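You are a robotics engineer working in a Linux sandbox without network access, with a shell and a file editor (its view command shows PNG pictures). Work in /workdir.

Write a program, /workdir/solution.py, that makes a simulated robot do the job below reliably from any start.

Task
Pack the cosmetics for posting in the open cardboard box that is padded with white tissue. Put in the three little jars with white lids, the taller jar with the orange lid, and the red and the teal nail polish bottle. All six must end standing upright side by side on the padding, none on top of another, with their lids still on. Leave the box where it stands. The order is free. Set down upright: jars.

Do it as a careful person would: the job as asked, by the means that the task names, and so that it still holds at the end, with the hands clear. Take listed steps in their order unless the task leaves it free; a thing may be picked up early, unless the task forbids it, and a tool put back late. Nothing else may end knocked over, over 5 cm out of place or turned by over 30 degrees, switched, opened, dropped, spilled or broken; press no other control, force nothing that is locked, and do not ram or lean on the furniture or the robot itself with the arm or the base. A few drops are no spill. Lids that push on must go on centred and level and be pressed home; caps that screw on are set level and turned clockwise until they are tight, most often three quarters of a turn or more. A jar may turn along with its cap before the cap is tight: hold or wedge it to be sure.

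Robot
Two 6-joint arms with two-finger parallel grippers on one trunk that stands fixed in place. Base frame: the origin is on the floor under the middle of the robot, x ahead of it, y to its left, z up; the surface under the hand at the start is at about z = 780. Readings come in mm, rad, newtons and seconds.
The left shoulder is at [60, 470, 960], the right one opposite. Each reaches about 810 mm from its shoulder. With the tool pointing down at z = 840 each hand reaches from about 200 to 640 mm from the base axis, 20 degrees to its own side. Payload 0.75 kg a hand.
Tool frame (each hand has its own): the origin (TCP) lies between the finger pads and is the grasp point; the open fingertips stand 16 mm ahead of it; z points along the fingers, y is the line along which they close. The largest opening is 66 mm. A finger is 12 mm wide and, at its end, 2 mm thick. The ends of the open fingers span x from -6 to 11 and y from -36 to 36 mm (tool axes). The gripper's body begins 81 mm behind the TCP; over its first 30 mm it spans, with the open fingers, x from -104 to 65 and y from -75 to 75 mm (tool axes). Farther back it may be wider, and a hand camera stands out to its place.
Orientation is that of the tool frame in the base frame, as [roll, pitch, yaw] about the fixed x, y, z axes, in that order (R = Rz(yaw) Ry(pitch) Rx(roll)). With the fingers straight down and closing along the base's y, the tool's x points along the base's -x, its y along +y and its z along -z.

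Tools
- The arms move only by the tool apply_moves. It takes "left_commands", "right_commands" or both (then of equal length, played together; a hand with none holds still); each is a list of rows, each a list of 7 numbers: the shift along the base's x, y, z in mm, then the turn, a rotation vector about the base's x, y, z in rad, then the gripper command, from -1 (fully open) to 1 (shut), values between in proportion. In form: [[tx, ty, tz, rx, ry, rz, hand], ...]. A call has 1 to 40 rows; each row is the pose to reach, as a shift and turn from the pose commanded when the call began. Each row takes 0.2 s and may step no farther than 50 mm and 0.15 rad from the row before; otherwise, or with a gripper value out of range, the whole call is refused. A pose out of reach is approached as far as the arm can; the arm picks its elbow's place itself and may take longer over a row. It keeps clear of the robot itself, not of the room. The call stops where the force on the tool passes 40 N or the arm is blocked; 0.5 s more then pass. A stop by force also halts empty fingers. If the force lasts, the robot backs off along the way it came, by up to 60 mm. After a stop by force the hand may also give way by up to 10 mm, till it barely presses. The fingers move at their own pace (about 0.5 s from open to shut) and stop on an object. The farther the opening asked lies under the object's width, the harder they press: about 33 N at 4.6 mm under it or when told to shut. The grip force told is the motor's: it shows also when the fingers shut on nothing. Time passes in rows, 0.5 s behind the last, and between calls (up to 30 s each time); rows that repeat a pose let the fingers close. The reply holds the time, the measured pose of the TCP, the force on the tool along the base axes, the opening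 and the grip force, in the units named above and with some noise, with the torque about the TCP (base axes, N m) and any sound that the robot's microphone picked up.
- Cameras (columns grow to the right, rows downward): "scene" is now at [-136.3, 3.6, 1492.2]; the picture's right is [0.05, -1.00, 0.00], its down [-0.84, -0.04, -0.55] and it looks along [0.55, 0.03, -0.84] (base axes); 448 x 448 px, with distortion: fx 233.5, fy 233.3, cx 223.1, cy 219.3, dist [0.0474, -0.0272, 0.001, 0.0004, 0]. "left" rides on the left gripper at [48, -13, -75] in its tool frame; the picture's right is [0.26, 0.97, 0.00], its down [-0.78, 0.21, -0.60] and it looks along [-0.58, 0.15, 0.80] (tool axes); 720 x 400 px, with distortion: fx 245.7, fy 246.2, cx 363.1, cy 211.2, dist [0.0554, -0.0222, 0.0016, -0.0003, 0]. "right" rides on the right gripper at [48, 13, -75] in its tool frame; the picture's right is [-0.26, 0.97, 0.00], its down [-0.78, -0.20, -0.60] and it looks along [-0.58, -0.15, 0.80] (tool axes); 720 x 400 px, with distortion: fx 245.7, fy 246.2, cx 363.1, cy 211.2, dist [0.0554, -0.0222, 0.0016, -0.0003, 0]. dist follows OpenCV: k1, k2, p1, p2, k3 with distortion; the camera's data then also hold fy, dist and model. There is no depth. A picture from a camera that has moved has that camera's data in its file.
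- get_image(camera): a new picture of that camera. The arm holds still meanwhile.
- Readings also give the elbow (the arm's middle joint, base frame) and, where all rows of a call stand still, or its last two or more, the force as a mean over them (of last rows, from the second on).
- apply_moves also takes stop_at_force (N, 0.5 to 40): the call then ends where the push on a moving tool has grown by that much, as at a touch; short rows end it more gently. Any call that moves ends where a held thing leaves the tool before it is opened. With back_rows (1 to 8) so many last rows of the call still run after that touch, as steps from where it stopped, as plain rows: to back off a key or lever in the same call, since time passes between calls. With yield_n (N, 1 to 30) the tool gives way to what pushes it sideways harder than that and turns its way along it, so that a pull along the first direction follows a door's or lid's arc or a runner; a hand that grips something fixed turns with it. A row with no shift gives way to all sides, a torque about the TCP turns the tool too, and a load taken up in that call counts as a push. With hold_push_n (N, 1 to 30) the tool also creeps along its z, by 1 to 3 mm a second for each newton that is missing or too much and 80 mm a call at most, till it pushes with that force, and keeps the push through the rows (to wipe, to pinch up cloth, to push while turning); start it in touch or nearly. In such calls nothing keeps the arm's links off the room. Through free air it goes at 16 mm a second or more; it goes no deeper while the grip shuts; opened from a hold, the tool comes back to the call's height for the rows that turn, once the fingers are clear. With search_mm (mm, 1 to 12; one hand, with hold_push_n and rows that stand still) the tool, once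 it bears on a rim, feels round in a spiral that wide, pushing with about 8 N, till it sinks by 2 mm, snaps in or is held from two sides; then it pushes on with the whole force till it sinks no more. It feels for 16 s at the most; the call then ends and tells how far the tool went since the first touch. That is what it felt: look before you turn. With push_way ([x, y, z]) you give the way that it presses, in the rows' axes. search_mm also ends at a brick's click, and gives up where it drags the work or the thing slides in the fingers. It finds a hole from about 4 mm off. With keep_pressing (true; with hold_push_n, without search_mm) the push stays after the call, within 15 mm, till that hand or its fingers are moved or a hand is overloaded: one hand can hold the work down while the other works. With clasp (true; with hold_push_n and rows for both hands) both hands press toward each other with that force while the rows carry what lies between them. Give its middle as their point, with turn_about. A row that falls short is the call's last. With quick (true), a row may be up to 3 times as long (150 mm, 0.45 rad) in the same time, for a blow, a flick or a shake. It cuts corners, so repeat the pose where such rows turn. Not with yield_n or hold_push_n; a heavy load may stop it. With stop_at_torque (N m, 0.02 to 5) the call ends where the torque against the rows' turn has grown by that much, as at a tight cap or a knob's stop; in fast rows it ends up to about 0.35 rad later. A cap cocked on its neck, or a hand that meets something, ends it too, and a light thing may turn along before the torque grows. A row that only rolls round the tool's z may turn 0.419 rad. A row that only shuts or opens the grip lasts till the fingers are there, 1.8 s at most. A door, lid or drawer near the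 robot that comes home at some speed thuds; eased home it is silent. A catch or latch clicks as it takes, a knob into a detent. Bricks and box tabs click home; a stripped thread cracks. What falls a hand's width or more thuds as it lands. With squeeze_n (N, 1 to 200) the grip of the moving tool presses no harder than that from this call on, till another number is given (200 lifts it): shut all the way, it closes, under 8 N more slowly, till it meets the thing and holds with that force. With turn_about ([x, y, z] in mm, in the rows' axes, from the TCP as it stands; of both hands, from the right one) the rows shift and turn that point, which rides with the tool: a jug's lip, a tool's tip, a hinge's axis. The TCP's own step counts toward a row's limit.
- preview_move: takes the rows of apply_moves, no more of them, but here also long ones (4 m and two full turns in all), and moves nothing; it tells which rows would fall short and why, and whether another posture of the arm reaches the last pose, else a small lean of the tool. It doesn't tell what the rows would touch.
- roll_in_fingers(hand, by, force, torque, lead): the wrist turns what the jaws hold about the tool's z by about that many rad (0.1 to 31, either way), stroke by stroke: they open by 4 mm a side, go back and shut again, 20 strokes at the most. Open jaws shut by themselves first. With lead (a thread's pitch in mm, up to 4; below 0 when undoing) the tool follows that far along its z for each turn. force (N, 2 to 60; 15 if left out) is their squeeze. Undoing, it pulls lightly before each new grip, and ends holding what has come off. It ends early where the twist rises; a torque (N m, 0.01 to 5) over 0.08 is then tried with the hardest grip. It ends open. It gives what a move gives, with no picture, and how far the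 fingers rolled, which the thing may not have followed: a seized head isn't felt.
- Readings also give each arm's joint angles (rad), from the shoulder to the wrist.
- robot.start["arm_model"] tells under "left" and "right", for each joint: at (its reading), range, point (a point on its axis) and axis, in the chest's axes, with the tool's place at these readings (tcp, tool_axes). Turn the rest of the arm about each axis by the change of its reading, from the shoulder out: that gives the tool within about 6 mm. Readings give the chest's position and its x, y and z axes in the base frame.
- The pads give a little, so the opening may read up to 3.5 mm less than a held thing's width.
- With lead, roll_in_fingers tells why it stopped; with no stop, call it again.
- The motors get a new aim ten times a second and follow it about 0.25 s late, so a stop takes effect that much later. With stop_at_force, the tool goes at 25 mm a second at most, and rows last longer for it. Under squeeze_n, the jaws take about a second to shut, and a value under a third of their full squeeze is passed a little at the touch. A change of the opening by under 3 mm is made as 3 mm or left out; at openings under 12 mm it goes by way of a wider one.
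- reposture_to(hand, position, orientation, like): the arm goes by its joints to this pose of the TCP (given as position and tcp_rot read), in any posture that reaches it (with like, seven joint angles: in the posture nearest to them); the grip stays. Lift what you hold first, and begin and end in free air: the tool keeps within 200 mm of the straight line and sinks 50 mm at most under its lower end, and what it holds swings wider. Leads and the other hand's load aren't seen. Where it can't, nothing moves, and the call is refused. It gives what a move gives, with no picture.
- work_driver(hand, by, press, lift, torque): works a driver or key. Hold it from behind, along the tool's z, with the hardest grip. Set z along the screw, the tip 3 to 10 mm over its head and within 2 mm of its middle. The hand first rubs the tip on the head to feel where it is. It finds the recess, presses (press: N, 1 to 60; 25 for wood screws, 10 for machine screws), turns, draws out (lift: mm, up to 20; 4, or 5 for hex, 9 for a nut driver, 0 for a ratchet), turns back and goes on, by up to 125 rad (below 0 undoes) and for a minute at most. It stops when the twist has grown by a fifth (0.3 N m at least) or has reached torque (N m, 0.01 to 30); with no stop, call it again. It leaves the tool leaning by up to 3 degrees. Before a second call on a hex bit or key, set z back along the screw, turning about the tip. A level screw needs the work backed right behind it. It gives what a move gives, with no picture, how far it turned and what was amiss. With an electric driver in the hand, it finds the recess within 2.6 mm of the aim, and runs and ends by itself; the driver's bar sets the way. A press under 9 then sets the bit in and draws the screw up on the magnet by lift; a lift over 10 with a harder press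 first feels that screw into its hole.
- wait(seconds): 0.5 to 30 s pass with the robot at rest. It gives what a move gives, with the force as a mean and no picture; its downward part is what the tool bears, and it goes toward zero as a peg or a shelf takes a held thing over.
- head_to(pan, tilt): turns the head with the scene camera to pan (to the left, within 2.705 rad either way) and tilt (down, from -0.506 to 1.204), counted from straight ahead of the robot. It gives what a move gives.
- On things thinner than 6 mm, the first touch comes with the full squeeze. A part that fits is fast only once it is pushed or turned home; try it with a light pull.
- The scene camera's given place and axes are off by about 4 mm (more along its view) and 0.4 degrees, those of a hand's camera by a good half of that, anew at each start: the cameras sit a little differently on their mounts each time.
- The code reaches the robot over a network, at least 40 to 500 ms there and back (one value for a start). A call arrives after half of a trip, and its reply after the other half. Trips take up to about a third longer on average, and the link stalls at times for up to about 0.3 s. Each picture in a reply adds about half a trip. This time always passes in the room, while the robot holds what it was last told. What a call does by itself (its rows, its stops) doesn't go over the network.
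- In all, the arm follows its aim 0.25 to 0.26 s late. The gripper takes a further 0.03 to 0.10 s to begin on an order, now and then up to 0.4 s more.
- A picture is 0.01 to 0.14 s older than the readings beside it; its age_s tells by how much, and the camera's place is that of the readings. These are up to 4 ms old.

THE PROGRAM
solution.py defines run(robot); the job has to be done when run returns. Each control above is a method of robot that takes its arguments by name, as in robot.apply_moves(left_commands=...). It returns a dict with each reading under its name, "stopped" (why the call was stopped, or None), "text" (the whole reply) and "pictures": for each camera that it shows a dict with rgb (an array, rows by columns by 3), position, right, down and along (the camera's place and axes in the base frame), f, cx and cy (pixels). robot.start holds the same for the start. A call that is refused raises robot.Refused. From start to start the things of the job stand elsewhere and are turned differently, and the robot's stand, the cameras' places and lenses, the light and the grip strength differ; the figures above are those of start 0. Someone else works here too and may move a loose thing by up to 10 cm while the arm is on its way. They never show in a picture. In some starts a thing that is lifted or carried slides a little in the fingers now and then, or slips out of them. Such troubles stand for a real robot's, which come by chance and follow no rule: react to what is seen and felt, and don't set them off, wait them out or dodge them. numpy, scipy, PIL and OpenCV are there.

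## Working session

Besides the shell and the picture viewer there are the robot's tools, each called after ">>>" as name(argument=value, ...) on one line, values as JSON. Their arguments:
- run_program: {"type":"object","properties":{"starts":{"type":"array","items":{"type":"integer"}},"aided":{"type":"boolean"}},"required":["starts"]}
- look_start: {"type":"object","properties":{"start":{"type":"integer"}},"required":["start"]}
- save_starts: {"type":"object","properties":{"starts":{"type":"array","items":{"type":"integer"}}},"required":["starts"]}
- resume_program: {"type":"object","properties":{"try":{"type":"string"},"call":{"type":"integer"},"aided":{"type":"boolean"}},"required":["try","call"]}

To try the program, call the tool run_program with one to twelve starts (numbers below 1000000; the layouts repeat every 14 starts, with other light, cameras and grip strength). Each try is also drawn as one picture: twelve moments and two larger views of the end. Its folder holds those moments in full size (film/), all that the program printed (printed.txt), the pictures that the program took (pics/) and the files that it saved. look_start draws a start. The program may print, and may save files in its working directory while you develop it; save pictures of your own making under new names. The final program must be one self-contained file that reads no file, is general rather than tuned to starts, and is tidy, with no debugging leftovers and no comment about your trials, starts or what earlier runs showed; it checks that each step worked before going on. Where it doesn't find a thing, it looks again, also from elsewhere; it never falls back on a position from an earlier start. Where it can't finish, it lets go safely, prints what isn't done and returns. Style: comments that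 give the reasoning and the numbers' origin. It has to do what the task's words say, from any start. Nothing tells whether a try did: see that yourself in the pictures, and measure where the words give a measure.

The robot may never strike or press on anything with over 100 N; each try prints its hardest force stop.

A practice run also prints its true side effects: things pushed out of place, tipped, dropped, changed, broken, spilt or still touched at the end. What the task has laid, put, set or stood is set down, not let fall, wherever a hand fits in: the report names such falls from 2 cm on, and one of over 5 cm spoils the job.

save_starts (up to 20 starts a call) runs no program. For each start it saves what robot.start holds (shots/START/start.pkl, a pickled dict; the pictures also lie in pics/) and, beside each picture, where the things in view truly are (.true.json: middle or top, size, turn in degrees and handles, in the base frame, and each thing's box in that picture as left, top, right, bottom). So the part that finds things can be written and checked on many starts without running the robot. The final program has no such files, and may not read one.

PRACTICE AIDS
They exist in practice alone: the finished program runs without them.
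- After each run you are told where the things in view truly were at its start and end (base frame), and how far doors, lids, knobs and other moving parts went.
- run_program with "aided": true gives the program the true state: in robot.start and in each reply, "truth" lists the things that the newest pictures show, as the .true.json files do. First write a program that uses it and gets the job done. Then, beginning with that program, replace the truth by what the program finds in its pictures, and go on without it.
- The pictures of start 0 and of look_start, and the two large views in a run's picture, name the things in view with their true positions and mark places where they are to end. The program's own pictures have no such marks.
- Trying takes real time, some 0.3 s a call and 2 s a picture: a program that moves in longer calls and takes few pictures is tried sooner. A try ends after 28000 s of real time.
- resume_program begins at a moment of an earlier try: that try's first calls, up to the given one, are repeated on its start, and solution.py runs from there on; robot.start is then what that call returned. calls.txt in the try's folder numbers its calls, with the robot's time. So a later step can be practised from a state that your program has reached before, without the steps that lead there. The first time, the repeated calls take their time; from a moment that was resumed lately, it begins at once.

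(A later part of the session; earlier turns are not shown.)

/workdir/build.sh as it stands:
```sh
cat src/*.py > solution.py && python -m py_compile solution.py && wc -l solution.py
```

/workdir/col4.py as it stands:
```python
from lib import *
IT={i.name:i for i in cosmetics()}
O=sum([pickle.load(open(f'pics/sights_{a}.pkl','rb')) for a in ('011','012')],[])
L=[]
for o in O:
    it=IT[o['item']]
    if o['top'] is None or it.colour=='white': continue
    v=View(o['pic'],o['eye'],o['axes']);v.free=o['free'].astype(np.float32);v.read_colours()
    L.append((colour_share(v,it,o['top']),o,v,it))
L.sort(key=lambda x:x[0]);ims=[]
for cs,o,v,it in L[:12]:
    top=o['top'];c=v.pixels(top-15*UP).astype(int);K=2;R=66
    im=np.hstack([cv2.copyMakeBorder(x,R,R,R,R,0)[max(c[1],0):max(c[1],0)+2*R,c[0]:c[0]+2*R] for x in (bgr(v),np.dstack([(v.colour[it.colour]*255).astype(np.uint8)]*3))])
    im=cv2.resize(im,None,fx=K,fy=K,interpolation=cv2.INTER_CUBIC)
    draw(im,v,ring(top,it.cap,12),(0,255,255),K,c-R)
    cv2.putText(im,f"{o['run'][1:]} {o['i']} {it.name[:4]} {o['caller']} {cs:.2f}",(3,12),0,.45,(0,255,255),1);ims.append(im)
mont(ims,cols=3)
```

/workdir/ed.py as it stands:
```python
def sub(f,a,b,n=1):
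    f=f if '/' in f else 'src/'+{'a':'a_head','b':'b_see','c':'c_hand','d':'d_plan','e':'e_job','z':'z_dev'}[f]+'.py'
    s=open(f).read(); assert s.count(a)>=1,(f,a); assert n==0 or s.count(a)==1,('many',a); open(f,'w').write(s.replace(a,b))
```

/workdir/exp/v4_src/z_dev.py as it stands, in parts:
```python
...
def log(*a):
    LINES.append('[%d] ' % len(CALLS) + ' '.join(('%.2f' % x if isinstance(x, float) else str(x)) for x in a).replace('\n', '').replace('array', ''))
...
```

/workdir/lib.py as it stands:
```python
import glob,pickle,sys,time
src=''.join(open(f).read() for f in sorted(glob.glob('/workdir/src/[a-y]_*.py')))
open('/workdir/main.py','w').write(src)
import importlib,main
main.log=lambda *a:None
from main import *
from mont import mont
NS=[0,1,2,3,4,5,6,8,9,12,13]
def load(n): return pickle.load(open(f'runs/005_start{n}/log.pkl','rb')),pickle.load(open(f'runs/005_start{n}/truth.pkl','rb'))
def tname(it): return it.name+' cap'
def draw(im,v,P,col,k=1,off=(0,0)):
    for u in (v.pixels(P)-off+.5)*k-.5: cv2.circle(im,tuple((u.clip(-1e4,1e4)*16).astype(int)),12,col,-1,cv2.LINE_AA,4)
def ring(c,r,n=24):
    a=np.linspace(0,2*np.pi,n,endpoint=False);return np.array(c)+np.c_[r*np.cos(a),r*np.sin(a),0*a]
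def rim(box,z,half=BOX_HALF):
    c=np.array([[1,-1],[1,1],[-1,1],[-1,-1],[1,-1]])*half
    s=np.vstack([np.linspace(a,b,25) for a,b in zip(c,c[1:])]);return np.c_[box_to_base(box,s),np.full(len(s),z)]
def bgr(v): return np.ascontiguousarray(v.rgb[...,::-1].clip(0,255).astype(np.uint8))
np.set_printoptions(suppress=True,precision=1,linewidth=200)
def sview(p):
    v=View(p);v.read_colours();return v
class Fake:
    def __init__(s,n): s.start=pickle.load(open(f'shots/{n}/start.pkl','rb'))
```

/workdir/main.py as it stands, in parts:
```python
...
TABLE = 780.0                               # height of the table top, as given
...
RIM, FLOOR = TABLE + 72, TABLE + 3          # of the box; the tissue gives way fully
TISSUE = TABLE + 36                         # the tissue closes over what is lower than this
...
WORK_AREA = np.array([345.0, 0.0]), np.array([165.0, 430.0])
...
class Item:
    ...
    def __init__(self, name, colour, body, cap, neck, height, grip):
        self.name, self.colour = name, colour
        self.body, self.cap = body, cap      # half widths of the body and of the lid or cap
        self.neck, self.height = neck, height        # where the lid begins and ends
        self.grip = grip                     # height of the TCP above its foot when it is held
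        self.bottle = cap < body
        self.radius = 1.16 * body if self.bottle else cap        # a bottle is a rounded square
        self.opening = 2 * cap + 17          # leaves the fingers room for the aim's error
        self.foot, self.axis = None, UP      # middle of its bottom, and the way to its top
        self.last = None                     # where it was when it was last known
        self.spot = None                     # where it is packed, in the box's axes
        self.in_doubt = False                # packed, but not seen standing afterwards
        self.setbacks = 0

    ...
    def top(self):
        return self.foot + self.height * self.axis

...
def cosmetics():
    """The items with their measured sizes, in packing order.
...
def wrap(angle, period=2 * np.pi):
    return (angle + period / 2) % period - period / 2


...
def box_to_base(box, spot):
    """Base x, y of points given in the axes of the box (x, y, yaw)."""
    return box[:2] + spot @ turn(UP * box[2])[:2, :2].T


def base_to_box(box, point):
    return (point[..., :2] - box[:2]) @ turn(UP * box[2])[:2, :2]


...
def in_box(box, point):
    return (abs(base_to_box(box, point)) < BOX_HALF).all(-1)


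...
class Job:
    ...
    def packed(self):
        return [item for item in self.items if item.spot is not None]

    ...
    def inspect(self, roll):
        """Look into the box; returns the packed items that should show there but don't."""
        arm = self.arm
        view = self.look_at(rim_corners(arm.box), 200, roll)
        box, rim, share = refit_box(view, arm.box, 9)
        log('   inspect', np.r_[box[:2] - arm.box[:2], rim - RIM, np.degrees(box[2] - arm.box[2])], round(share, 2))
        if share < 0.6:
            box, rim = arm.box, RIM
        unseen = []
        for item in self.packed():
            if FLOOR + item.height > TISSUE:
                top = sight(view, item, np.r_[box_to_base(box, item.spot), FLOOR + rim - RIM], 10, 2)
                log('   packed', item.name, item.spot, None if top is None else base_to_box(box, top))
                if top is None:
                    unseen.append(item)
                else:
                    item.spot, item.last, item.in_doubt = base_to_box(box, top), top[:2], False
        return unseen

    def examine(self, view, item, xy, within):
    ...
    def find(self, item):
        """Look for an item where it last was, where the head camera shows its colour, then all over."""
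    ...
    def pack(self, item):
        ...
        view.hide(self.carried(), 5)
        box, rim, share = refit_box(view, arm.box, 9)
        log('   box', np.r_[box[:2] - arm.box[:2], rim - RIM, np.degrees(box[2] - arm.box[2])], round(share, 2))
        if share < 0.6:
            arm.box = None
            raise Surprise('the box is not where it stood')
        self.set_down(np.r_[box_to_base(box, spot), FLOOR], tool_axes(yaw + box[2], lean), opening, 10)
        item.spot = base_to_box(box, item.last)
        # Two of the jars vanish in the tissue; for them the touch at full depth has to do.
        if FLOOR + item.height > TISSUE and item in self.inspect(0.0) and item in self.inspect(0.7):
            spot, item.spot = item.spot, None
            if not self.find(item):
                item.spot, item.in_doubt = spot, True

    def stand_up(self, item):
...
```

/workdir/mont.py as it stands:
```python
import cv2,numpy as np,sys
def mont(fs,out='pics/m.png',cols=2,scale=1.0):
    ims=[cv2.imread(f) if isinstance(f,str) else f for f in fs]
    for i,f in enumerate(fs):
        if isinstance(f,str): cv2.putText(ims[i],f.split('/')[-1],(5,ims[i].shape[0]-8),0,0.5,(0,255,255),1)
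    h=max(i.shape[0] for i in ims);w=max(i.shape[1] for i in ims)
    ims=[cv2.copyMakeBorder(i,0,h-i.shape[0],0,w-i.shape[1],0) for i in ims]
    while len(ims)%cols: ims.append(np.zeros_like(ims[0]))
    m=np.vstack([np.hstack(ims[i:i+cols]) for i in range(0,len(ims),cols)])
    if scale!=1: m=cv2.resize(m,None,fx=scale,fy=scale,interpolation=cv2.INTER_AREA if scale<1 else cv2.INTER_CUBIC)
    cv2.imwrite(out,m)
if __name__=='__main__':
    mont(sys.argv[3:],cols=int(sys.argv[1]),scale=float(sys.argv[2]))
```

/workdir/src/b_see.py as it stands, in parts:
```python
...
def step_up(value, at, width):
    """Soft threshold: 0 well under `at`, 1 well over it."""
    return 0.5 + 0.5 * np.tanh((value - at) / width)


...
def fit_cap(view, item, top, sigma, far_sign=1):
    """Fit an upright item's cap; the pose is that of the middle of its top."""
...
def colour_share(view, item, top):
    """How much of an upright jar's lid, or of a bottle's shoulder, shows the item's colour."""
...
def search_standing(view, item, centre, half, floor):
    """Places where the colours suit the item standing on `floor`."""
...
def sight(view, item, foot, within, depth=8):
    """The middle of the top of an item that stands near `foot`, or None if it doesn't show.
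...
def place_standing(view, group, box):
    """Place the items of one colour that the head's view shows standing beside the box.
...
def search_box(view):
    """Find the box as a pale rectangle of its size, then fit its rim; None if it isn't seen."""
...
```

View /workdir/pics/m.png

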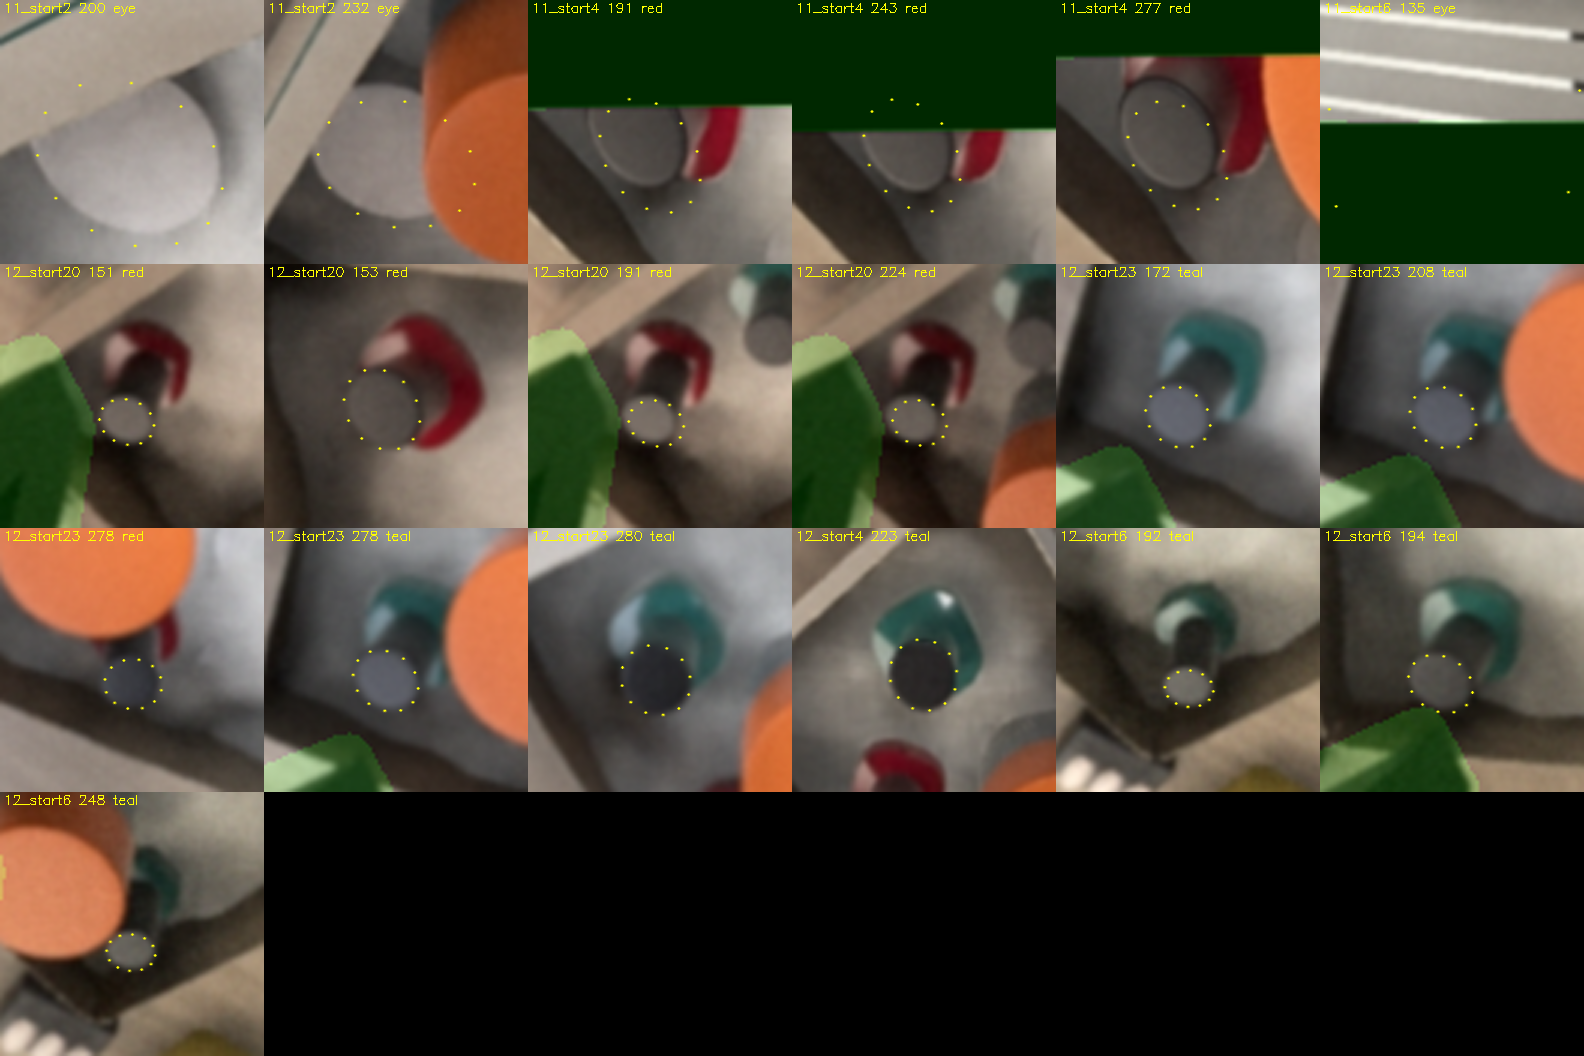

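```bash
cd /workdir && free -m | head -2; sed -i 's/L.append((colour_share(v,it,o\[.top.\]),o,v,it))/L.append((colour_share(v,it,o["top"]),o,it))/; s/for cs,o,v,it in L\[:12\]:/for cs,o,it in L[:12]:\n    v=View(o["pic"],o["eye"],o["axes"]);v.free=o["free"].astype(np.float32);v.read_colours()/' col4.py && python3 col4.py && echo ok
```

```text
               total        used        free      shared  buff/cache   available
Mem:            3984         303        3764          13          82        3681
ok
```

View /workdir/pics/m.png

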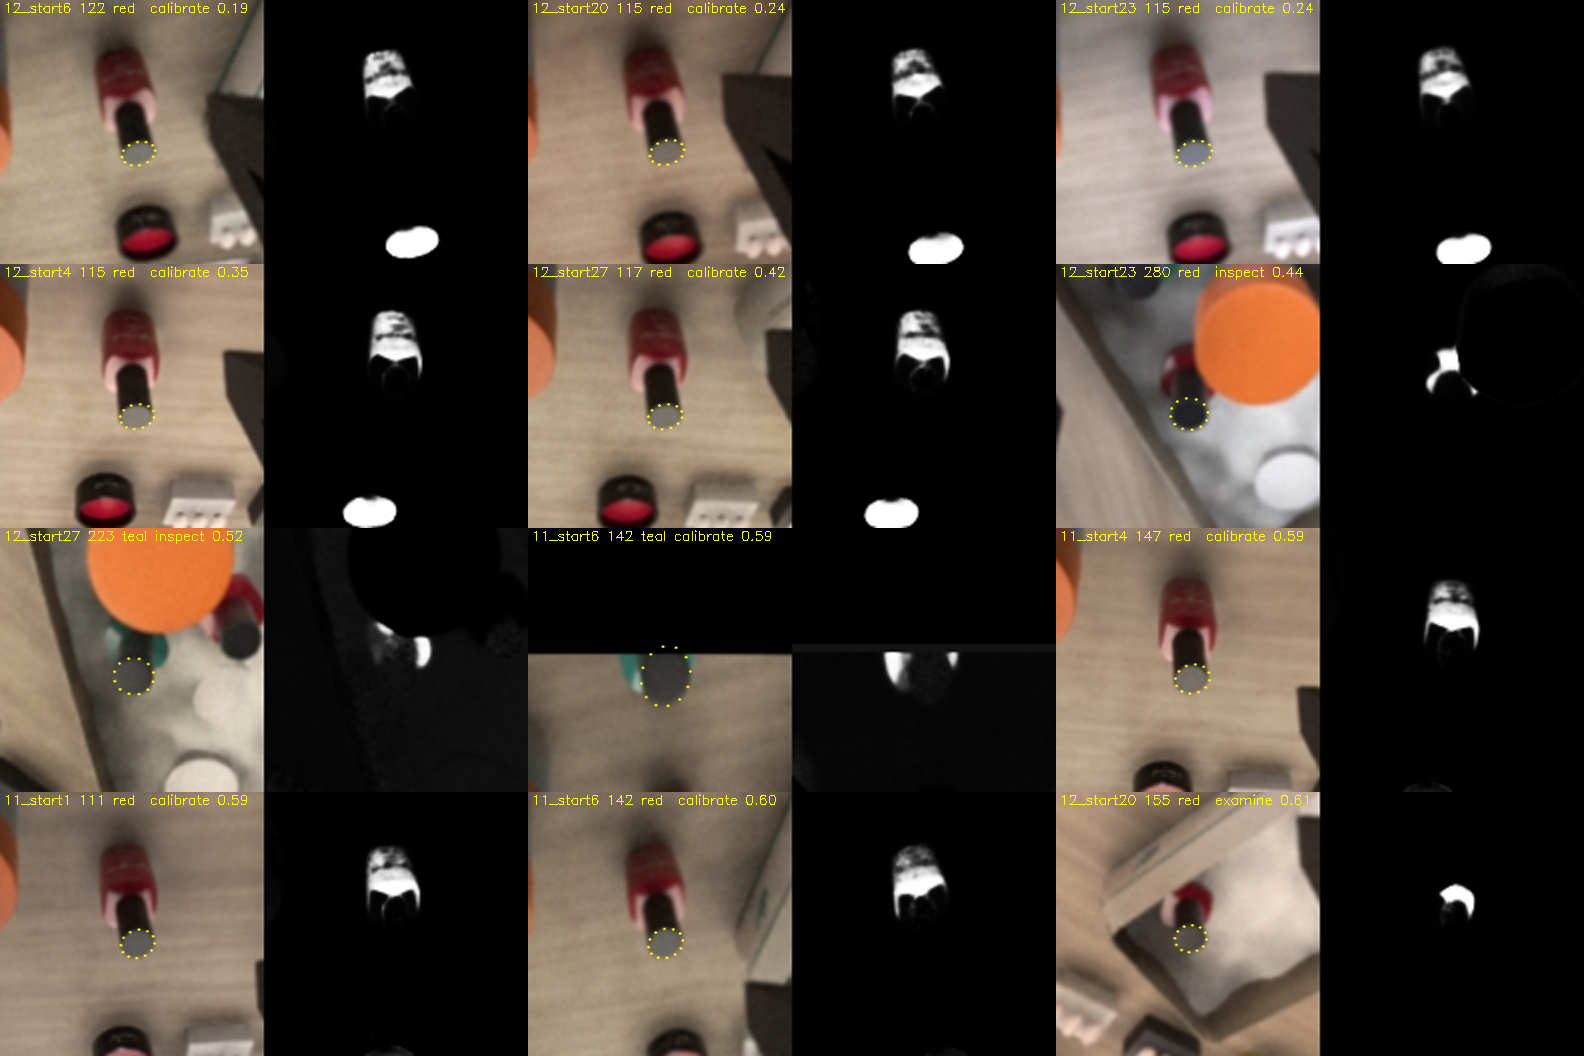

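```bash
cd /workdir && python3 - <<'E'
from ed import sub
sub('b',"step_up(-tint - 0.25 * warm, 0.03, 0.07)","step_up(-tint - 0.25 * warm, 0.0, 0.1)")
sub('b',"""    \"\"\"How much of an upright jar's lid, or of a bottle's shoulder, shows the item's colour.\"\"\"
    radius, z = (item.body, top[2] - item.height + item.neck) if item.bottle else (0.6 * item.cap, top[2])
""","""    \"\"\"How much of an upright jar's lid, or of a bottle's upper body, shows the item's colour.\"\"\"
    radius, z = (item.body, top[2] - item.height + 0.8 * item.neck) if item.bottle else (0.6 * item.cap, top[2])
""")
sub('b',"# the cap and the glints cover most of a shoulder","# cap and glints may cover most of a bottle")
E
python3 t14.py | grep -v "^none\|^new"
cat > t15.py <<'E'
# head survey on all saved and recorded pictures
from lib import *
import json,os
from multiprocessing import Pool
def data():
    if os.path.exists('pics/heads.pkl'): return pickle.load(open('pics/heads.pkl','rb'))
    D=[]
    for d in sorted(glob.glob('shots/*'),key=lambda s:int(s[6:])):
        st=pickle.load(open(d+'/start.pkl','rb'));D.append((d,st['pictures']['scene'],json.load(open(d+'/pics/000_scene.true.json'))['things']))
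    for d in sorted(glob.glob('runs/*')):
        if not os.path.exists(d+'/calls.pkl'): continue
        st,C=pickle.load(open(d+'/calls.pkl','rb'))
        for n,a,o in C:
            if n=='get_image' and a['camera']=='scene' and 'truth' in o: D.append((d,o['pictures']['scene'],o['truth']));break
    pickle.dump(D,open('pics/heads.pkl','wb'));return D
D=data()
def f(k):
    d,p,T=D[k];v=sview(p);box=search_box(v);out=[]
    if box is None: return d,['NO BOX'],[]
    tb=[t for t in T if t['name']=='tissue box'][0]
    if np.linalg.norm(box[:2]-tb['top'][:2])>14 or abs(wrap(box[2]-np.radians(tb['yaw']),np.pi))>.05: out.append('box off %s %.1f'%(box[:2]-tb['top'][:2],np.degrees(wrap(box[2]-np.radians(tb['yaw']),np.pi))))
    items=cosmetics();E=[]
    for c in ('white','red','teal','orange'): place_standing(v,[i for i in items if i.colour==c],box)
    for i in items:
        t=[t for t in T if t['name']==i.name+' cap']
        if i.foot is None: out.append(('missing ' if t else 'hidden ')+i.name)
        elif not t or np.linalg.norm(i.foot[:2]-t[0]['centre'][:2])>20:
            near=min(T,key=lambda t:np.linalg.norm(np.array(t.get('centre',t.get('top'))[:2])-i.foot[:2]))
            out.append('WRONG %s at %s'%(i.name,near['name']))
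        else: E.append(i.foot[:2]-t[0]['centre'][:2])
    return d,out,E
if __name__=='__main__':
    with Pool(2) as P: R=P.map(f,range(len(D)))
    for d,out,E in R:
        if out: print(d,out)
    print(len(R),'rel rms',np.sqrt(np.mean(np.vstack([np.array(E)-np.mean(E,0) for d,o,E in R if len(E)>3])**2,0)))
E
time python3 t15.py
```

```text
changed 011_start6 6 eye cream calibrate [16.4 -7.3 -0. ] [18.  -7.9 -3.5] 0.98 True
('orange', True, False) 40 [0.74 0.78 0.98 1.   1.  ]
('orange', True, True) 12 [0.71 0.76 0.99 1.   1.  ]
('red', True, False) 54 [0.61 0.67 1.31 1.47 1.54]
('red', True, True) 29 [0.55 0.69 0.95 1.25 1.42]
('teal', True, False) 45 [0.71 0.98 1.25 1.61 1.64]
('teal', True, True) 22 [0.51 0.58 1.12 1.6  1.67]
('white', True, False) 122 [0.75 0.91 0.97 0.98 0.98]
('white', True, True) 41 [0.6  0.79 0.96 0.97 0.97]
shots/3 ['WRONG lip balm at lip balm jar']
shots/4 ['WRONG lip balm at lip balm jar']
shots/7 ['box off [13.9 -6.4] 0.6']
shots/10 ['WRONG lip balm at lip balm jar']
shots/16 ['box off [-0.1 -4. ] 2.9', 'missing teal nail polish']
shots/19 ['WRONG lip balm at lip balm jar']
shots/20 ['box off [12.7 10.7] -0.5']
shots/24 ['box off [12.3 13.2] 0.3']
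shots/30 ['missing teal nail polish']
shots/31 ['WRONG eye cream at red nail polish bottle']
shots/33 ['WRONG eye cream at nail tip stand']
shots/36 ['missing red nail polish']
shots/38 ['WRONG brow wax at lip balm cap']
shots/42 ['missing red nail polish']
shots/43 ['WRONG eye cream at nail tip stand']
shots/44 ['missing teal nail polish']
shots/49 ['box off [10.6  9.8] -0.4']
shots/56 ['WRONG lip balm at lip balm jar']
shots/58 ['box off [8.4 8.9] -3.2']
shots/59 ['WRONG eye cream at sponge']
runs/008_start7 ['box off [12.9 -6.4] 0.7']
runs/012_start20 ['box off [13.3 11.8] -0.1']
90 rel rms [1.2 1.7]
real	0m23.511s
user	0m33.933s
sys	0m0.866s
```

```bash
cd /workdir && cat > t16.py <<'E'
from lib import *
D={d:(p,T) for d,p,T in pickle.load(open('pics/heads.pkl','rb'))}
ims=[]
for a in sys.argv[1:]:
    d=a if '/' in a else 'shots/'+a;p,T=D[d];v=sview(p);box=search_box(v);items=cosmetics()
    for c in ('white','red','teal','orange'): place_standing(v,[i for i in items if i.colour==c],box)
    K=2.3;im=cv2.resize(bgr(v)[140:270,107:341],None,fx=K,fy=K,interpolation=cv2.INTER_CUBIC)
    for i in items:
        if i.foot is not None: draw(im,v,ring(i.top,i.cap,10),(0,255,255),K,(107,140))
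    draw(im,v,rim(box,RIM),(0,255,0),K,(107,140))
    cv2.putText(im,d,(5,290),0,.6,(0,255,255),1);ims.append(im)
mont(ims,cols=3)
E
python3 t16.py 16 30 31 33 36 38 42 43 44 58 59 runs/012_start25
```

```text
(no output)
```

View /workdir/pics/m.png

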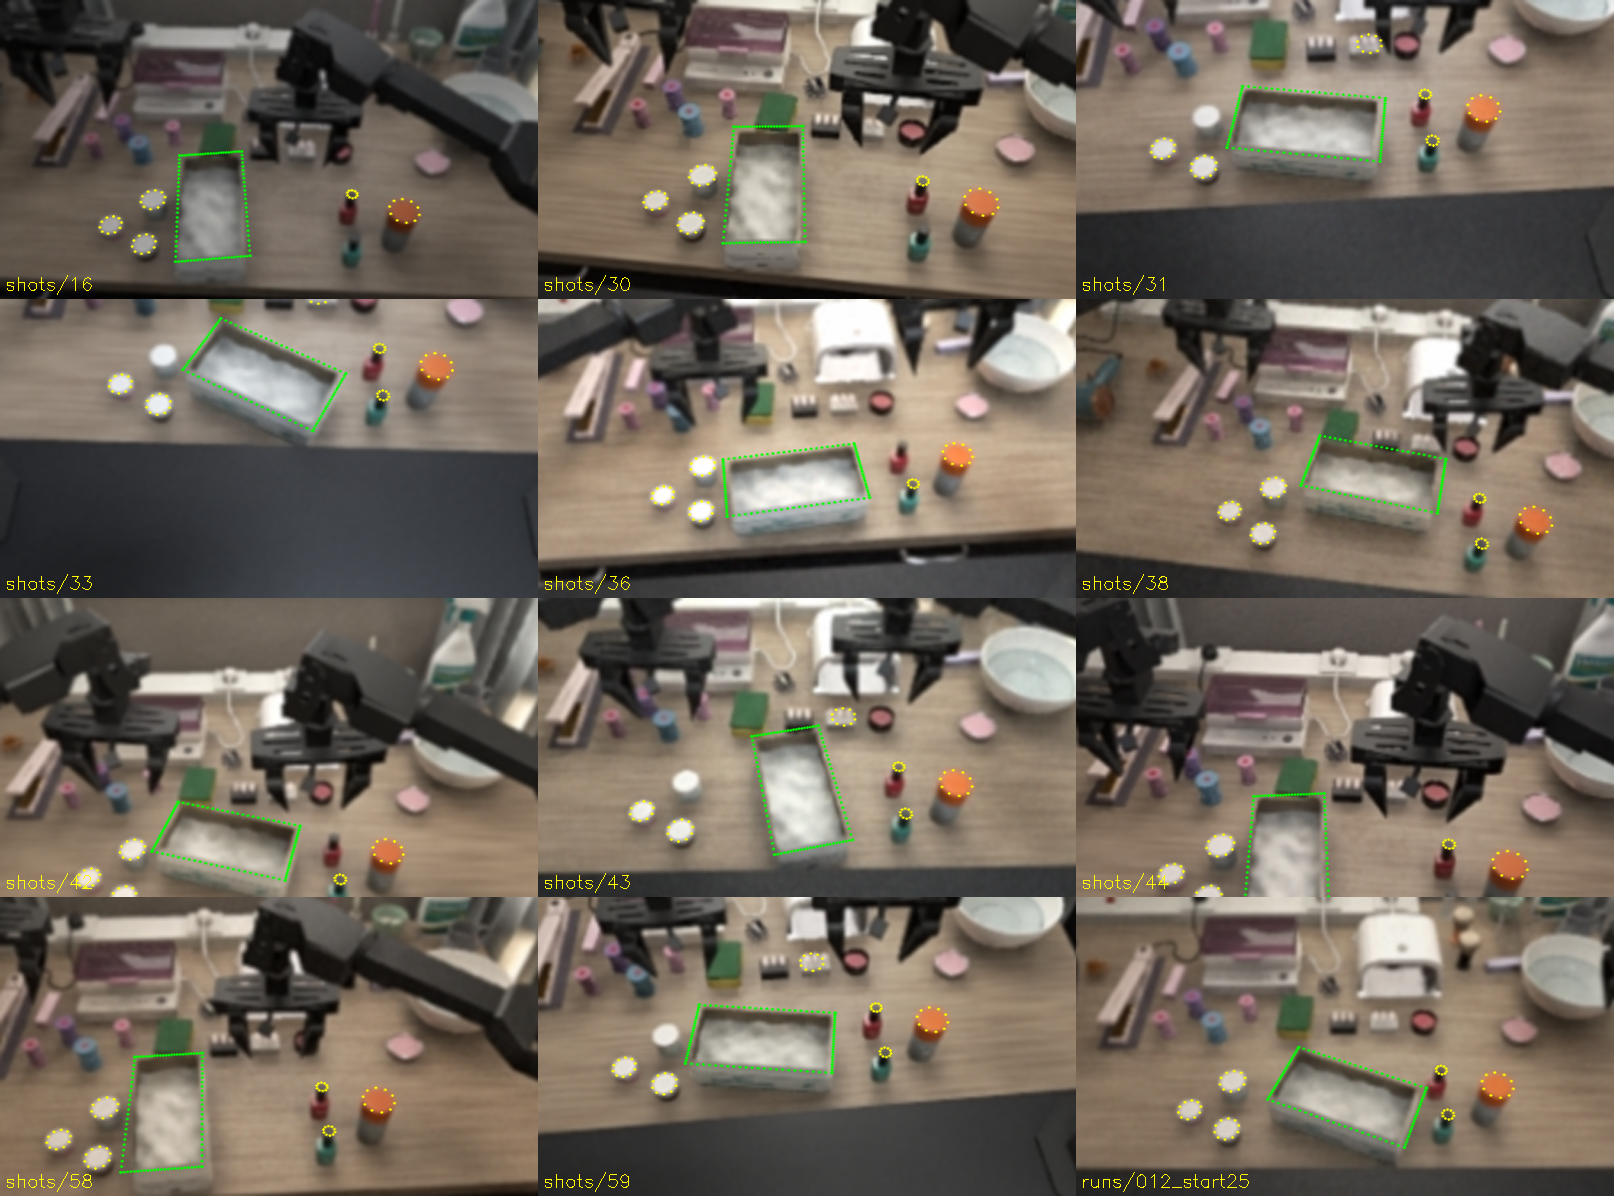

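```bash
cd /workdir && cat > t17.py <<'E'
from lib import *
import collections
from multiprocessing import Pool
D=pickle.load(open('pics/heads.pkl','rb'));IT=cosmetics()
def f(k):
    d,p,T=D[k];v=sview(p);box=search_box(v);out=[]
    for first in (IT[0],IT[3],IT[4],IT[5]):
        for xy,score in search_standing(v,first,*WORK_AREA,TABLE):
            if in_box(box,xy): continue
            size=.1*(first.colour=='white')
            pose,share=fit_cap(v,first,np.r_[xy,TABLE+first.height],[4,4,0,0,size])
            near=min([t for t in T if 'centre' in t],key=lambda t:np.linalg.norm(np.array(t['centre'][:2])-xy))
            nm=near['name'].replace(' cap','').replace(' jar','').replace(' bottle','') if np.linalg.norm(np.array(near['centre'][:2])-xy)<30 else 'other'
            out.append((first.colour,nm,score,share,colour_share(v,first,pose[:3]),pose[4],d,xy))
    return out
with Pool(2) as P: R=sum(P.map(f,range(len(D))),[])
G=collections.defaultdict(list)
for r in R: G[r[:2]].append(r[2:6])
np.set_printoptions(precision=2)
for k in sorted(G):
    a=np.array(G[k]);print(k,len(a),*['%s %s'%(n,np.percentile(a[:,j],[0,10,50,90,100])) for j,n in enumerate(['score','share','col','size'])])
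pickle.dump(R,open('pics/cands.pkl','wb'))
E
python3 t17.py
```

```text
('orange', 'night cream') 137 score [0.59 0.61 0.62 0.64 0.65] share [0.92 1.   1.   1.   1.  ] col [0.91 0.98 0.99 0.99 0.99] size [-0. -0. -0. -0. -0.]
('orange', 'other') 115 score [0.2  0.22 0.27 0.33 0.37] share [0.04 0.06 0.19 0.25 0.31] col [0.07 0.14 0.19 0.25 0.48] size [-0. -0.  0.  0.  0.]
('red', 'gel pot') 3 score [0.21 0.21 0.21 0.23 0.24] share [0.67 0.68 0.75 0.77 0.77] col [0.42 0.44 0.52 0.6  0.62] size [-0. -0.  0.  0.  0.]
('red', 'other') 13 score [0.21 0.21 0.26 0.3  0.31] share [0.   0.   0.6  0.83 0.85] col [0.46 0.47 0.62 0.86 1.11] size [-0. -0.  0.  0.  0.]
('red', 'red nail polish') 90 score [0.54 0.58 0.63 0.69 0.74] share [0.58 0.94 1.   1.   1.  ] col [0.68 0.93 1.15 1.4  1.57] size [-0. -0. -0. -0. -0.]
('teal', 'hair roller') 22 score [0.2  0.2  0.21 0.24 0.27] share [0.   0.   0.38 0.52 0.56] col [0.22 0.34 0.83 0.96 0.99] size [-0. -0.  0.  0.  0.]
('teal', 'other') 76 score [0.2  0.21 0.24 0.26 0.48] share [0.   0.   0.03 0.44 0.71] col [0.26 0.96 2.09 2.24 2.28] size [-0. -0.  0.  0.  0.]
('teal', 'sponge') 5 score [0.22 0.22 0.24 0.25 0.26] share [0.   0.   0.   0.06 0.1 ] col [2.   2.07 2.19 2.21 2.22] size [-0. -0.  0.  0.  0.]
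('teal', 'teal nail polish') 90 score [0.58 0.61 0.64 0.68 0.71] share [0.65 0.83 1.   1.   1.  ] col [1.12 1.21 1.36 1.5  1.54] size [-0. -0. -0. -0.  0.]
('white', 'brow wax') 89 score [0.72 0.76 0.81 0.85 0.87] share [0.94 1.   1.   1.   1.  ] col [0.97 0.97 0.97 0.98 0.98] size [0.02 0.05 0.07 0.09 0.1 ]
('white', 'eye cream') 87 score [0.42 0.45 0.52 0.6  0.67] share [1. 1. 1. 1. 1.] col [0.96 0.97 0.97 0.98 0.98] size [0.14 0.15 0.17 0.19 0.21]
('white', 'hair roller') 1 score [0.25 0.25 0.25 0.25 0.25] share [1. 1. 1. 1. 1.] col [0.33 0.33 0.33 0.33 0.33] size [0.08 0.08 0.08 0.08 0.08]
('white', 'lip balm') 90 score [0.76 0.79 0.82 0.85 0.87] share [1. 1. 1. 1. 1.] col [0.96 0.96 0.97 0.97 0.98] size [-0.02 -0.02  0.    0.01  0.03]
('white', 'nail tip stand') 19 score [0.26 0.29 0.4  0.5  0.55] share [0.46 0.57 0.73 0.85 0.88] col [0.33 0.41 0.66 0.81 0.86] size [-0.01  0.05  0.14  0.17  0.2 ]
('white', 'other') 61 score [0.2  0.21 0.44 0.49 0.82] share [0.27 0.52 0.73 0.75 1.  ] col [0.38 0.56 0.86 0.91 0.98] size [-0.13  0.08  0.17  0.2   0.25]
```

```bash
cd /workdir && python3 - <<'E'
from ed import sub
sub('b',"""    first, lids = group[0], []
    for xy, score in search_standing(view, first, *WORK_AREA, TABLE):
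        if score > 0.35 and not in_box(box, xy) and len(lids) < len(group):
            size = 0.1 * (first.colour == 'white')
            pose, share = fit_cap(view, first, np.r_[xy, TABLE + first.height], [4, 4, 0, 0, size])
            if share > 0.7:
                lids.append(pose)
""","""    first, rated = group[0], []
    for xy, score in search_standing(view, first, *WORK_AREA, TABLE):
        if score > 0.35 and not in_box(box, xy):
            size = 0.1 * (first.colour == 'white')
            pose, share = fit_cap(view, first, np.r_[xy, TABLE + first.height], [4, 4, 0, 0, size])
            # A white thing that is not round, or not white all over, rates under a lid.
            if share > 0.5:
                rated.append((share * min(colour_share(view, first, pose[:3]), 1) + score / 3, pose))
    lids = [pose for _, pose in sorted(rated, key=lambda lid: -lid[0])[:len(group)]]
""")
E
python3 t15.py
```

```text
shots/3 ['WRONG lip balm at lip balm jar']
shots/4 ['WRONG lip balm at lip balm jar']
shots/7 ['box off [13.9 -6.4] 0.6']
shots/10 ['WRONG lip balm at lip balm jar']
shots/16 ['box off [-0.1 -4. ] 2.9']
shots/19 ['WRONG lip balm at lip balm jar']
shots/20 ['box off [12.7 10.7] -0.5']
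shots/24 ['box off [12.3 13.2] 0.3']
shots/38 ['WRONG brow wax at lip balm cap']
shots/49 ['box off [10.6  9.8] -0.4']
shots/56 ['WRONG lip balm at lip balm jar', 'missing red nail polish']
shots/58 ['box off [8.4 8.9] -3.2']
runs/008_start7 ['box off [12.9 -6.4] 0.7']
runs/012_start20 ['box off [13.3 11.8] -0.1']
90 rel rms [1.2 1.7]
```

```bash
cd /workdir && python3 - <<'E'
from ed import sub
sub('e','''        """Look into the box; returns the packed items that should show there but don't."""
''','''        """Look into the box; returns the packed items that are seen standing, and notes where."""
''')
sub('e','''        unseen = []
        for item in self.packed():
            if FLOOR + item.height > TISSUE:
                top = sight(view, item, np.r_[box_to_base(box, item.spot), FLOOR + rim - RIM], 10, 2)
                log('   packed', item.name, item.spot, None if top is None else base_to_box(box, top))
                if top is None:
                    unseen.append(item)
                else:
                    item.spot, item.last, item.in_doubt = base_to_box(box, top), top[:2], False
        return unseen
''','''        seen = set()
        for item in self.packed():
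            if item.shows_in_box:
                top = sight(view, item, np.r_[box_to_base(box, item.spot), FLOOR + rim - RIM], 16, 2)
                log('   packed', item.name, item.spot, None if top is None else base_to_box(box, top))
                if top is not None:
                    item.spot, item.last, item.in_doubt = base_to_box(box, top), top[:2], False
                    seen.add(item)
        return seen

    def verify(self, item):
        """See that the item just packed stands, and so do the bottles, which tip easily.

        Two of the jars vanish in the tissue; for them the touch at full depth has to do.
        """
        unseen = {other for other in self.packed() if other.bottle or other is item and item.shows_in_box}
        for roll in (0.0, 0.7, -0.7):        # from one side a wall or a taller item may hide it
            if unseen:
                unseen -= self.inspect(roll)
        for other in unseen:
            other.in_doubt = True
''')
sub('e','''        # Two of the jars vanish in the tissue; for them the touch at full depth has to do.
        if FLOOR + item.height > TISSUE and item in self.inspect(0.0) and item in self.inspect(0.7):
            spot, item.spot = item.spot, None
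            if not self.find(item):
                item.spot, item.in_doubt = spot, True
''','''        self.verify(item)
''')
sub('a','''        self.opening = 2 * cap + 17 ''','''        self.shows_in_box = FLOOR + height > TISSUE
        self.opening = 2 * cap + 17 ''')
E
sh build.sh; python3 acc.py 012; cat runs/012_start6/log.txt | grep -v "sight\|  up \|opened\|before" | sed -n 1,62p | cut -c1-170
```

```text
1390 solution.py
012_start20 lip[-6 4] bro[-6 -2] eye[-5 0] red[0 -4] tea[-2 -3] nig[-1 -4] | BOX4
012_start23 lip[-2 0] bro[-0 -0] eye[-4 1] tea[4 -1] nig[4 -3] red[2 -2] 
012_start25 lip[-0 -3] bro[-1 -2] red[1 0] tea[2 -2] nig[-2 1] 
012_start27 lip[-2 -5] bro[-1 -5] eye[-3 -2] red[1 -2] tea[2 -3] nig[2 -2] 
012_start4 lip[-3 -4] bro[-4 -5] eye[-6 -3]s0.89 red[-3 -2] tea[-1 -5] nig[-3 -4] | BOX2
012_start6 lip[-5 2]s0.80 bro[-6 -4] MOVED10 eye[-17 -0] red[-3 0] tea[0 -1] nig[0 -3] | BOX4
35 rms [4.2 2.9] max [16.7  5.4]
[4] survey [372.7 -76.2   2.8] [('lip balm', ([343.8, 212.8, 780. ])), ('brow wax', ([304.9, 143.4, 780. ])), ('eye cream', ([393.6, 143.9, 780. ])), ('red nail polish', 
[10] calib left [-0.3 -0.1 -0.9  0.8  1.6 -0.4] [-12.3   6.4   0. ] [ 1.4 -0.2  0. ]
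[12]    box view [-0.9 -8.6 -3.3 -1.7] 0.83
[14]    box view [ -4.6 -11.6  -3.8  -1. ] 0.90
[14] calib box left [-1.1  0.  -1.1  0.8  1.5 -0.4] [-17.7   4.5   0.3] [-1.4 -9.2]
[14]    plan risk 3.01
[14] lip balm [ 82.8  -1.5 180.    5.6]
[17]    top [-1.5 -1.6 -2.7]
[22]    pos err [1.  0.9 0.5]
[23]    width 36.40
[25]    in hand [ 2.1  0.7 -0. ] 0.76 width 36.00 [0.75, 0.76, 0.51, 0.51]
[27]    in hand [-1.3  2.8  2.1] 0.62 width 36.00 [0.62, 0.5, 0.53, 0.47]
[27]    box [-5.7  5.   2.5  1.1] 0.80
[41]    touch True [ 0.5 -1.4 -4.8]
[46]    plan risk 2.35
[46] brow wax [-14.5   0.4 179.4  31.5]
[49]    top [-2.1  1.1 -0.5]
[55]    pos err [-0.   1.5 -0.8]
[57]    width 36.70
[59]    in hand [-3.9  1.3  1.2] 0.84 width 36.70 [0.84, 0.53, 0.56, 0.05]
[61]    in hand [ 1.5  2.5 -0.2] 0.94 width 36.70 [0.94, 0.94, 0.51, 0.05]
[61]    box [-0.   9.   1.2  0.8] 1.00
[74]    touch True [ 1.7 -1.   0.1]
[79]    plan risk 1.47
[79] eye cream [ 40.5  23.4 108.2  20.7]
[82]    top [ 0.6 -1.8 -0.8]
[88]    pos err [ 0.3 -0.3  0.3]
[90]    width 41.50
[92]    in hand [ 2.4  0.5 -0.1] 0.91 width 41.50 [0.91, 0.91, 0.44, 0.03]
[94]    in hand [2.6 1.2 0.3] 0.94 width 41.50 [0.94, 0.94, 0.26, 0.06]
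[94]    box [ 6.1  3.4 -2.1 -0.6] 0.93
[108]    touch True [ 0.9 -2.9 -2.2]
[115]    inspect [-1.   5.9 -3.3 -1.2] 0.97
[115]    packed eye cream [38.6 25.8] [27.6 23.2]
[122] calib right [ 0.  -0.3  0.2  2.6 -2.   0.2] [-5.8  1.7  0.2] [ 1.9  2.7 -1.6]
[124]    box view [-6.5  9.6 -2.8 -0.6] 0.99
[126]    box view [-1.8  7.7 -3.3 -1.1] 0.90
[126] calib box right [-0.7 -0.6  0.3  2.7 -2.2 -0.2] [-8.6  3.5  0. ] [-3.2  8.3]
[126]    plan risk 0.58
[126] red nail polish [ 37.  -25.6 -90.1   4.3]
[129]    top [ 1.4 -0.1  0.2]
[135]    pos err [-0.3 -0.2 -0.4]
[137]    width 17.00
[139]    in hand [-1.8 -1.7  2.5] 0.97 width 17.00 [0.97, 0.56, 0.11, 0.23]
[141]    in hand [-0.7 -1.8  1.9] 1.00 width 17.00 [1.0, 1.0, 0.0, 0.08]
[141]    box [-0.8 -1.8  0.8 -0.1] 1.00
[153]    touch True [0.3 1.  0.2]
[160]    inspect [-0.2  0.4 -0.8 -0.1] 0.90
[160]    packed eye cream [27.6 23.2] [26.6 25.7]
[160]    packed red nail polish [ 37.1 -26.7] [ 36.9 -25.5]
[160]    plan risk 0.46
[160] teal nail polish [-72.9 -27.8 -92.2   5.7]
[163]    top [-0.7  1.  -0.9]
[169]    pos err [ 0.2  0.4 -0.9]
[170]    width 16.70
[172]    in hand [-0.3 -0.6  1.7] 1.00 width 16.70 [1.0, 1.0, 0.17, 0.14]
[174]    in hand [-0.7 -1.5  2.7] 0.97 width 16.70 [0.97, 0.97, 0.18, 0.06]
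[174]    box [-3.2 -1.   1.1  0.1] 1.00
[185]    touch True [0.6 0.6 0.1]
[192]    inspect [-0.3  0.2 -0.9 -0.1] 0.92
[192]    packed eye cream [26.6 25.7] [26.7 26.2]
[192]    packed red nail polish [ 36.9 -25.5] [ 37.  -24.9]
```

```bash
cd /workdir && cat bv.py; ls pics/*.pkl; cat acc.py
```

```text
from lib import *
def mk(o):
    v=View(o['pic'],o['eye'],o['axes']);v.free=o['free'].astype(np.float32);v.read_colours();return v
def implied(o):
    """the box in the arm's frame, as implied by the held item's true place"""
    T={t['name']:t for t in o['truth'] if 'centre' in t};b=T.get('tissue box');c=T.get(str(o['item'])+' cap')
    if not b or not c: return None
    top=np.r_[c['centre'][:2],c['foot_top_z'][1]];d=o['top']-top
    yaw=np.radians(b['yaw']);yaw=o['box'][2]+wrap(yaw-o['box'][2],np.pi)
    return np.r_[np.array(b['centre'][:2])+d[:2],yaw],RIM+d[2]
if __name__=='__main__':
    O=pickle.load(open(f'pics/boxviews_{sys.argv[1]}.pkl','rb'));ims=[]
    for o in O:
        im=implied(o)
        if im is not None and len(sys.argv)==2: print(o['run'],o['i'],o['item'][:4],'fit-true',base_to_box(im[0],o['fit'][0]),'z %.1f'%(o['fit'][1]-im[1]),'prior-true',base_to_box(im[0],o['box']),'z %.1f'%(RIM-im[1]),'share %.2f'%o['fit'][2])
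        if f"{o['run'].split('start')[1]}:{o['i']}" in sys.argv[2:]:
            v=mk(o);I=cv2.resize(bgr(v),None,fx=1.25,fy=1.25);draw(I,v,rim(o['fit'][0],o['fit'][1],BOX_INNER),(0,0,255),1.25)
            if im is not None: draw(I,v,rim(im[0],im[1],BOX_INNER),(0,255,0),1.25)
            ims.append(I[:330])
    if ims: mont(ims,cols=2)
pics/boxviews_008.pkl
pics/boxviews_009.pkl
pics/boxviews_011.pkl
pics/cands.pkl
pics/fing.pkl
pics/fr.pkl
pics/heads.pkl
pics/sight.pkl
pics/sights_011.pkl
pics/sights_012.pkl
"""True placement errors (at release), later shifts, tilts and box shifts, from the call-by-call truth."""
import pickle,glob,sys,re,numpy as np
np.set_printoptions(suppress=True,precision=0,linewidth=250)
NAMES=['lip balm','brow wax','eye cream','red nail polish','teal nail polish','night cream']
E_=[]
for d in sorted(sum([glob.glob(f'runs/{a}*' if '_' in a else f'runs/{a}_start*') for a in sys.argv[1:]],[])):
    try: st,C=pickle.load(open(d+'/calls.pkl','rb'))
    except Exception: print(d,'no calls');continue
    if 'truth' not in st: continue
    L=open(d+'/log.txt').read().split('\n');out=[];cur=None
    def track(name,i0):
        return [t for c in C[i0:] for t in c[2].get('truth',[]) if t['name']==name and 'centre' in t]
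    B=track('tissue box',0);b0=B[0]
    for l in L:
        m=re.match(r'\[(\d+)\] (%s) \[(.*)\]'%'|'.join(NAMES),l)
        if m: cur=(m[2],np.array(m[3].split(),float));ib=None
        m=re.match(r'\[(\d+)\] survey \[\s*\S+\s+\S+\s+(\S+)\s*\]',l)
        if m: yaw_est=float(m[2])
        m=re.match(r'\[(\d+)\]    box \[.* (\S+)$',l)
        if m: ib=int(m[1]);share=m[2]
        if 'SURPRISE' in l: ib=None
        m=re.match(r'\[(\d+)\]    opened',l)
        if m and ib:
            T=track(cur[0]+' cap',int(m[1])-1);b=(track('tissue box',int(m[1])-1) or B)[0];ib=None
            if not T: continue
            a=np.radians(b['yaw'])
            if np.cos(a-yaw_est)<0:a+=np.pi
            R=np.array([[np.cos(a),-np.sin(a)],[np.sin(a),np.cos(a)]]);e=(np.array(T[0]['centre'][:2])-b['centre'][:2])@R-cur[1][:2];E_.append(e)
            mv=np.linalg.norm(np.subtract(T[-1]['centre'],T[0]['centre'])[:2]);tl=max(t['tilt'] for t in T)
            out.append(f"{cur[0][:3]}[{e[0]:.0f} {e[1]:.0f}]"+(f"s{share}" if float(share)<.9 else '')+(f" MOVED{mv:.0f}" if mv>2.5 else '')+(f" TILT{tl}>{T[-1]['tilt']}" if tl>3 else ''))
    mv=np.linalg.norm(np.subtract(B[-1]['centre'],b0['centre'])[:2])
    print(d[5:],' '.join(out),f'| BOX{mv:.0f}' if mv>1.5 else '')
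E_=np.array(E_);np.set_printoptions(precision=1);print(len(E_),'rms',np.sqrt((E_**2).mean(0)),'max',abs(E_).max(0))
```

```bash
cd /workdir && python3 replay.py 012 >/dev/null; python3 bv.py 012 | cut -c5-; python3 bv.py 012 6:12 6:14 6:27 6:61 6:94 20:27 20:61 20:94
```

```text
start20 27 lip  fit-true [-4.5 -0.6] z 3.6 prior-true [-4.1  0.4] z 2.0 share 0.91
start20 57 brow fit-true [-3.9 -2.9] z 2.8 prior-true [-4.1  2.5] z 1.7 share 0.93
start20 89 eye  fit-true [-4.5 -2.7] z 3.9 prior-true [-6.8  2.9] z 2.6 share 1.00
start20 133 red  fit-true [ 0.1 -3.8] z 2.5 prior-true [-2.1 -4.1] z -0.1 share 1.00
start20 172 teal fit-true [-1.7 -3.7] z 2.1 prior-true [-2.9 -4.2] z -0.2 share 1.00
start20 206 nigh fit-true [-0.9 -3.5] z 0.6 prior-true [-2.6 -4.2] z -1.2 share 1.00
start23 28 lip  fit-true [-0.1 -0.1] z 1.7 prior-true [ 0.6 -0.6] z -1.7 share 1.00
start23 56 brow fit-true [ 0.9 -0.1] z 3.3 prior-true [-0.3 -0.3] z 1.5 share 1.00
start23 88 eye  fit-true [-1.9 -0.4] z 0.9 prior-true [-0.7 -0.6] z 0.6 share 1.00
start23 153 teal fit-true [3.4 1.2] z 3.1 prior-true [ 1.7 -0.9] z 1.1 share 1.00
start23 190 nigh fit-true [ 2.4 -1.1] z 0.3 prior-true [ 2.3 -1.4] z -1.1 share 1.00
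start23 257 red  fit-true [1.4 2.2] z 0.3 prior-true [1.9 0.7] z -1.1 share 1.00
start25 27 lip  fit-true [-1.1 -2.8] z 1.7 prior-true [-3.4 -2.9] z 1.4 share 1.00
start25 59 brow fit-true [-0.1 -2. ] z 0.5 prior-true [-3.  -2.7] z 0.2 share 1.00
start25 301 red  fit-true [-0.5  1.8] z 0.4 prior-true [ 2.9 -1.3] z 0.7 share 1.00
start25 334 teal fit-true [ 0.9 -1.6] z 2.4 prior-true [ 0.6 -1.6] z 1.3 share 1.00
start25 368 nigh fit-true [-1.9 -0.7] z 0.6 prior-true [ 1.6 -1.4] z 0.0 share 1.00
start27 27 lip  fit-true [-2.  -3.2] z 4.3 prior-true [-1.9 -3.2] z 3.0 share 1.00
start27 58 brow fit-true [-1.5 -3.2] z 2.3 prior-true [-1.8 -4. ] z 1.3 share 1.00
start27 90 eye  fit-true [-2.8 -1.4] z 1.3 prior-true [-2.8 -4.4] z 1.2 share 1.00
start27 136 red  fit-true [ 0.2 -1.7] z 1.4 prior-true [ 3.2 -1.3] z 1.1 share 1.00
start27 170 teal fit-true [ 1.7 -2.6] z -0.2 prior-true [ 4.3 -0.5] z -0.0 share 1.00
start27 205 nigh fit-true [ 2.  -0.5] z 0.2 prior-true [2.5 0.1] z 0.2 share 0.98
start4 28 lip  fit-true [-1.1 -3.5] z 3.0 prior-true [-2.4 -3.6] z 1.2 share 0.99
start4 58 brow fit-true [-2.1 -4.8] z 0.1 prior-true [-1.9 -5.1] z -1.7 share 1.00
start4 88 eye  fit-true [-4.8 -2.7] z 1.1 prior-true [-2.7 -3.7] z 1.6 share 0.89
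start4 135 red  fit-true [-2.4 -2.1] z -2.1 prior-true [ 3.5 -5.3] z -1.0 share 1.00
start4 169 teal fit-true [-0.  -4.2] z -3.0 prior-true [ 0.5 -6.6] z -0.6 share 0.97
start4 204 nigh fit-true [-1.8 -2.9] z 1.3 prior-true [ 3.6 -3.2] z 1.3 share 0.98
start6 27 lip  fit-true [-2.2 -2.4] z 9.4 prior-true [-9.2  0.5] z 6.9 share 0.80
start6 61 brow fit-true [-3.4 -4.9] z 3.2 prior-true [-6.3  3.6] z 2.0 share 1.00
start6 94 eye  fit-true [-15.2  -4. ] z 0.5 prior-true [-10.5   1.3] z 2.6 share 0.93
start6 141 red  fit-true [-2.9 -0.1] z 0.7 prior-true [-3.1 -2.1] z -0.2 share 1.00
start6 174 teal fit-true [-0. -0.] z 1.4 prior-true [-2.7 -2. ] z 0.4 share 1.00
start6 230 nigh fit-true [ 0.3 -2.6] z -0.4 prior-true [-2.7 -3.7] z -1.0 share 1.00
```

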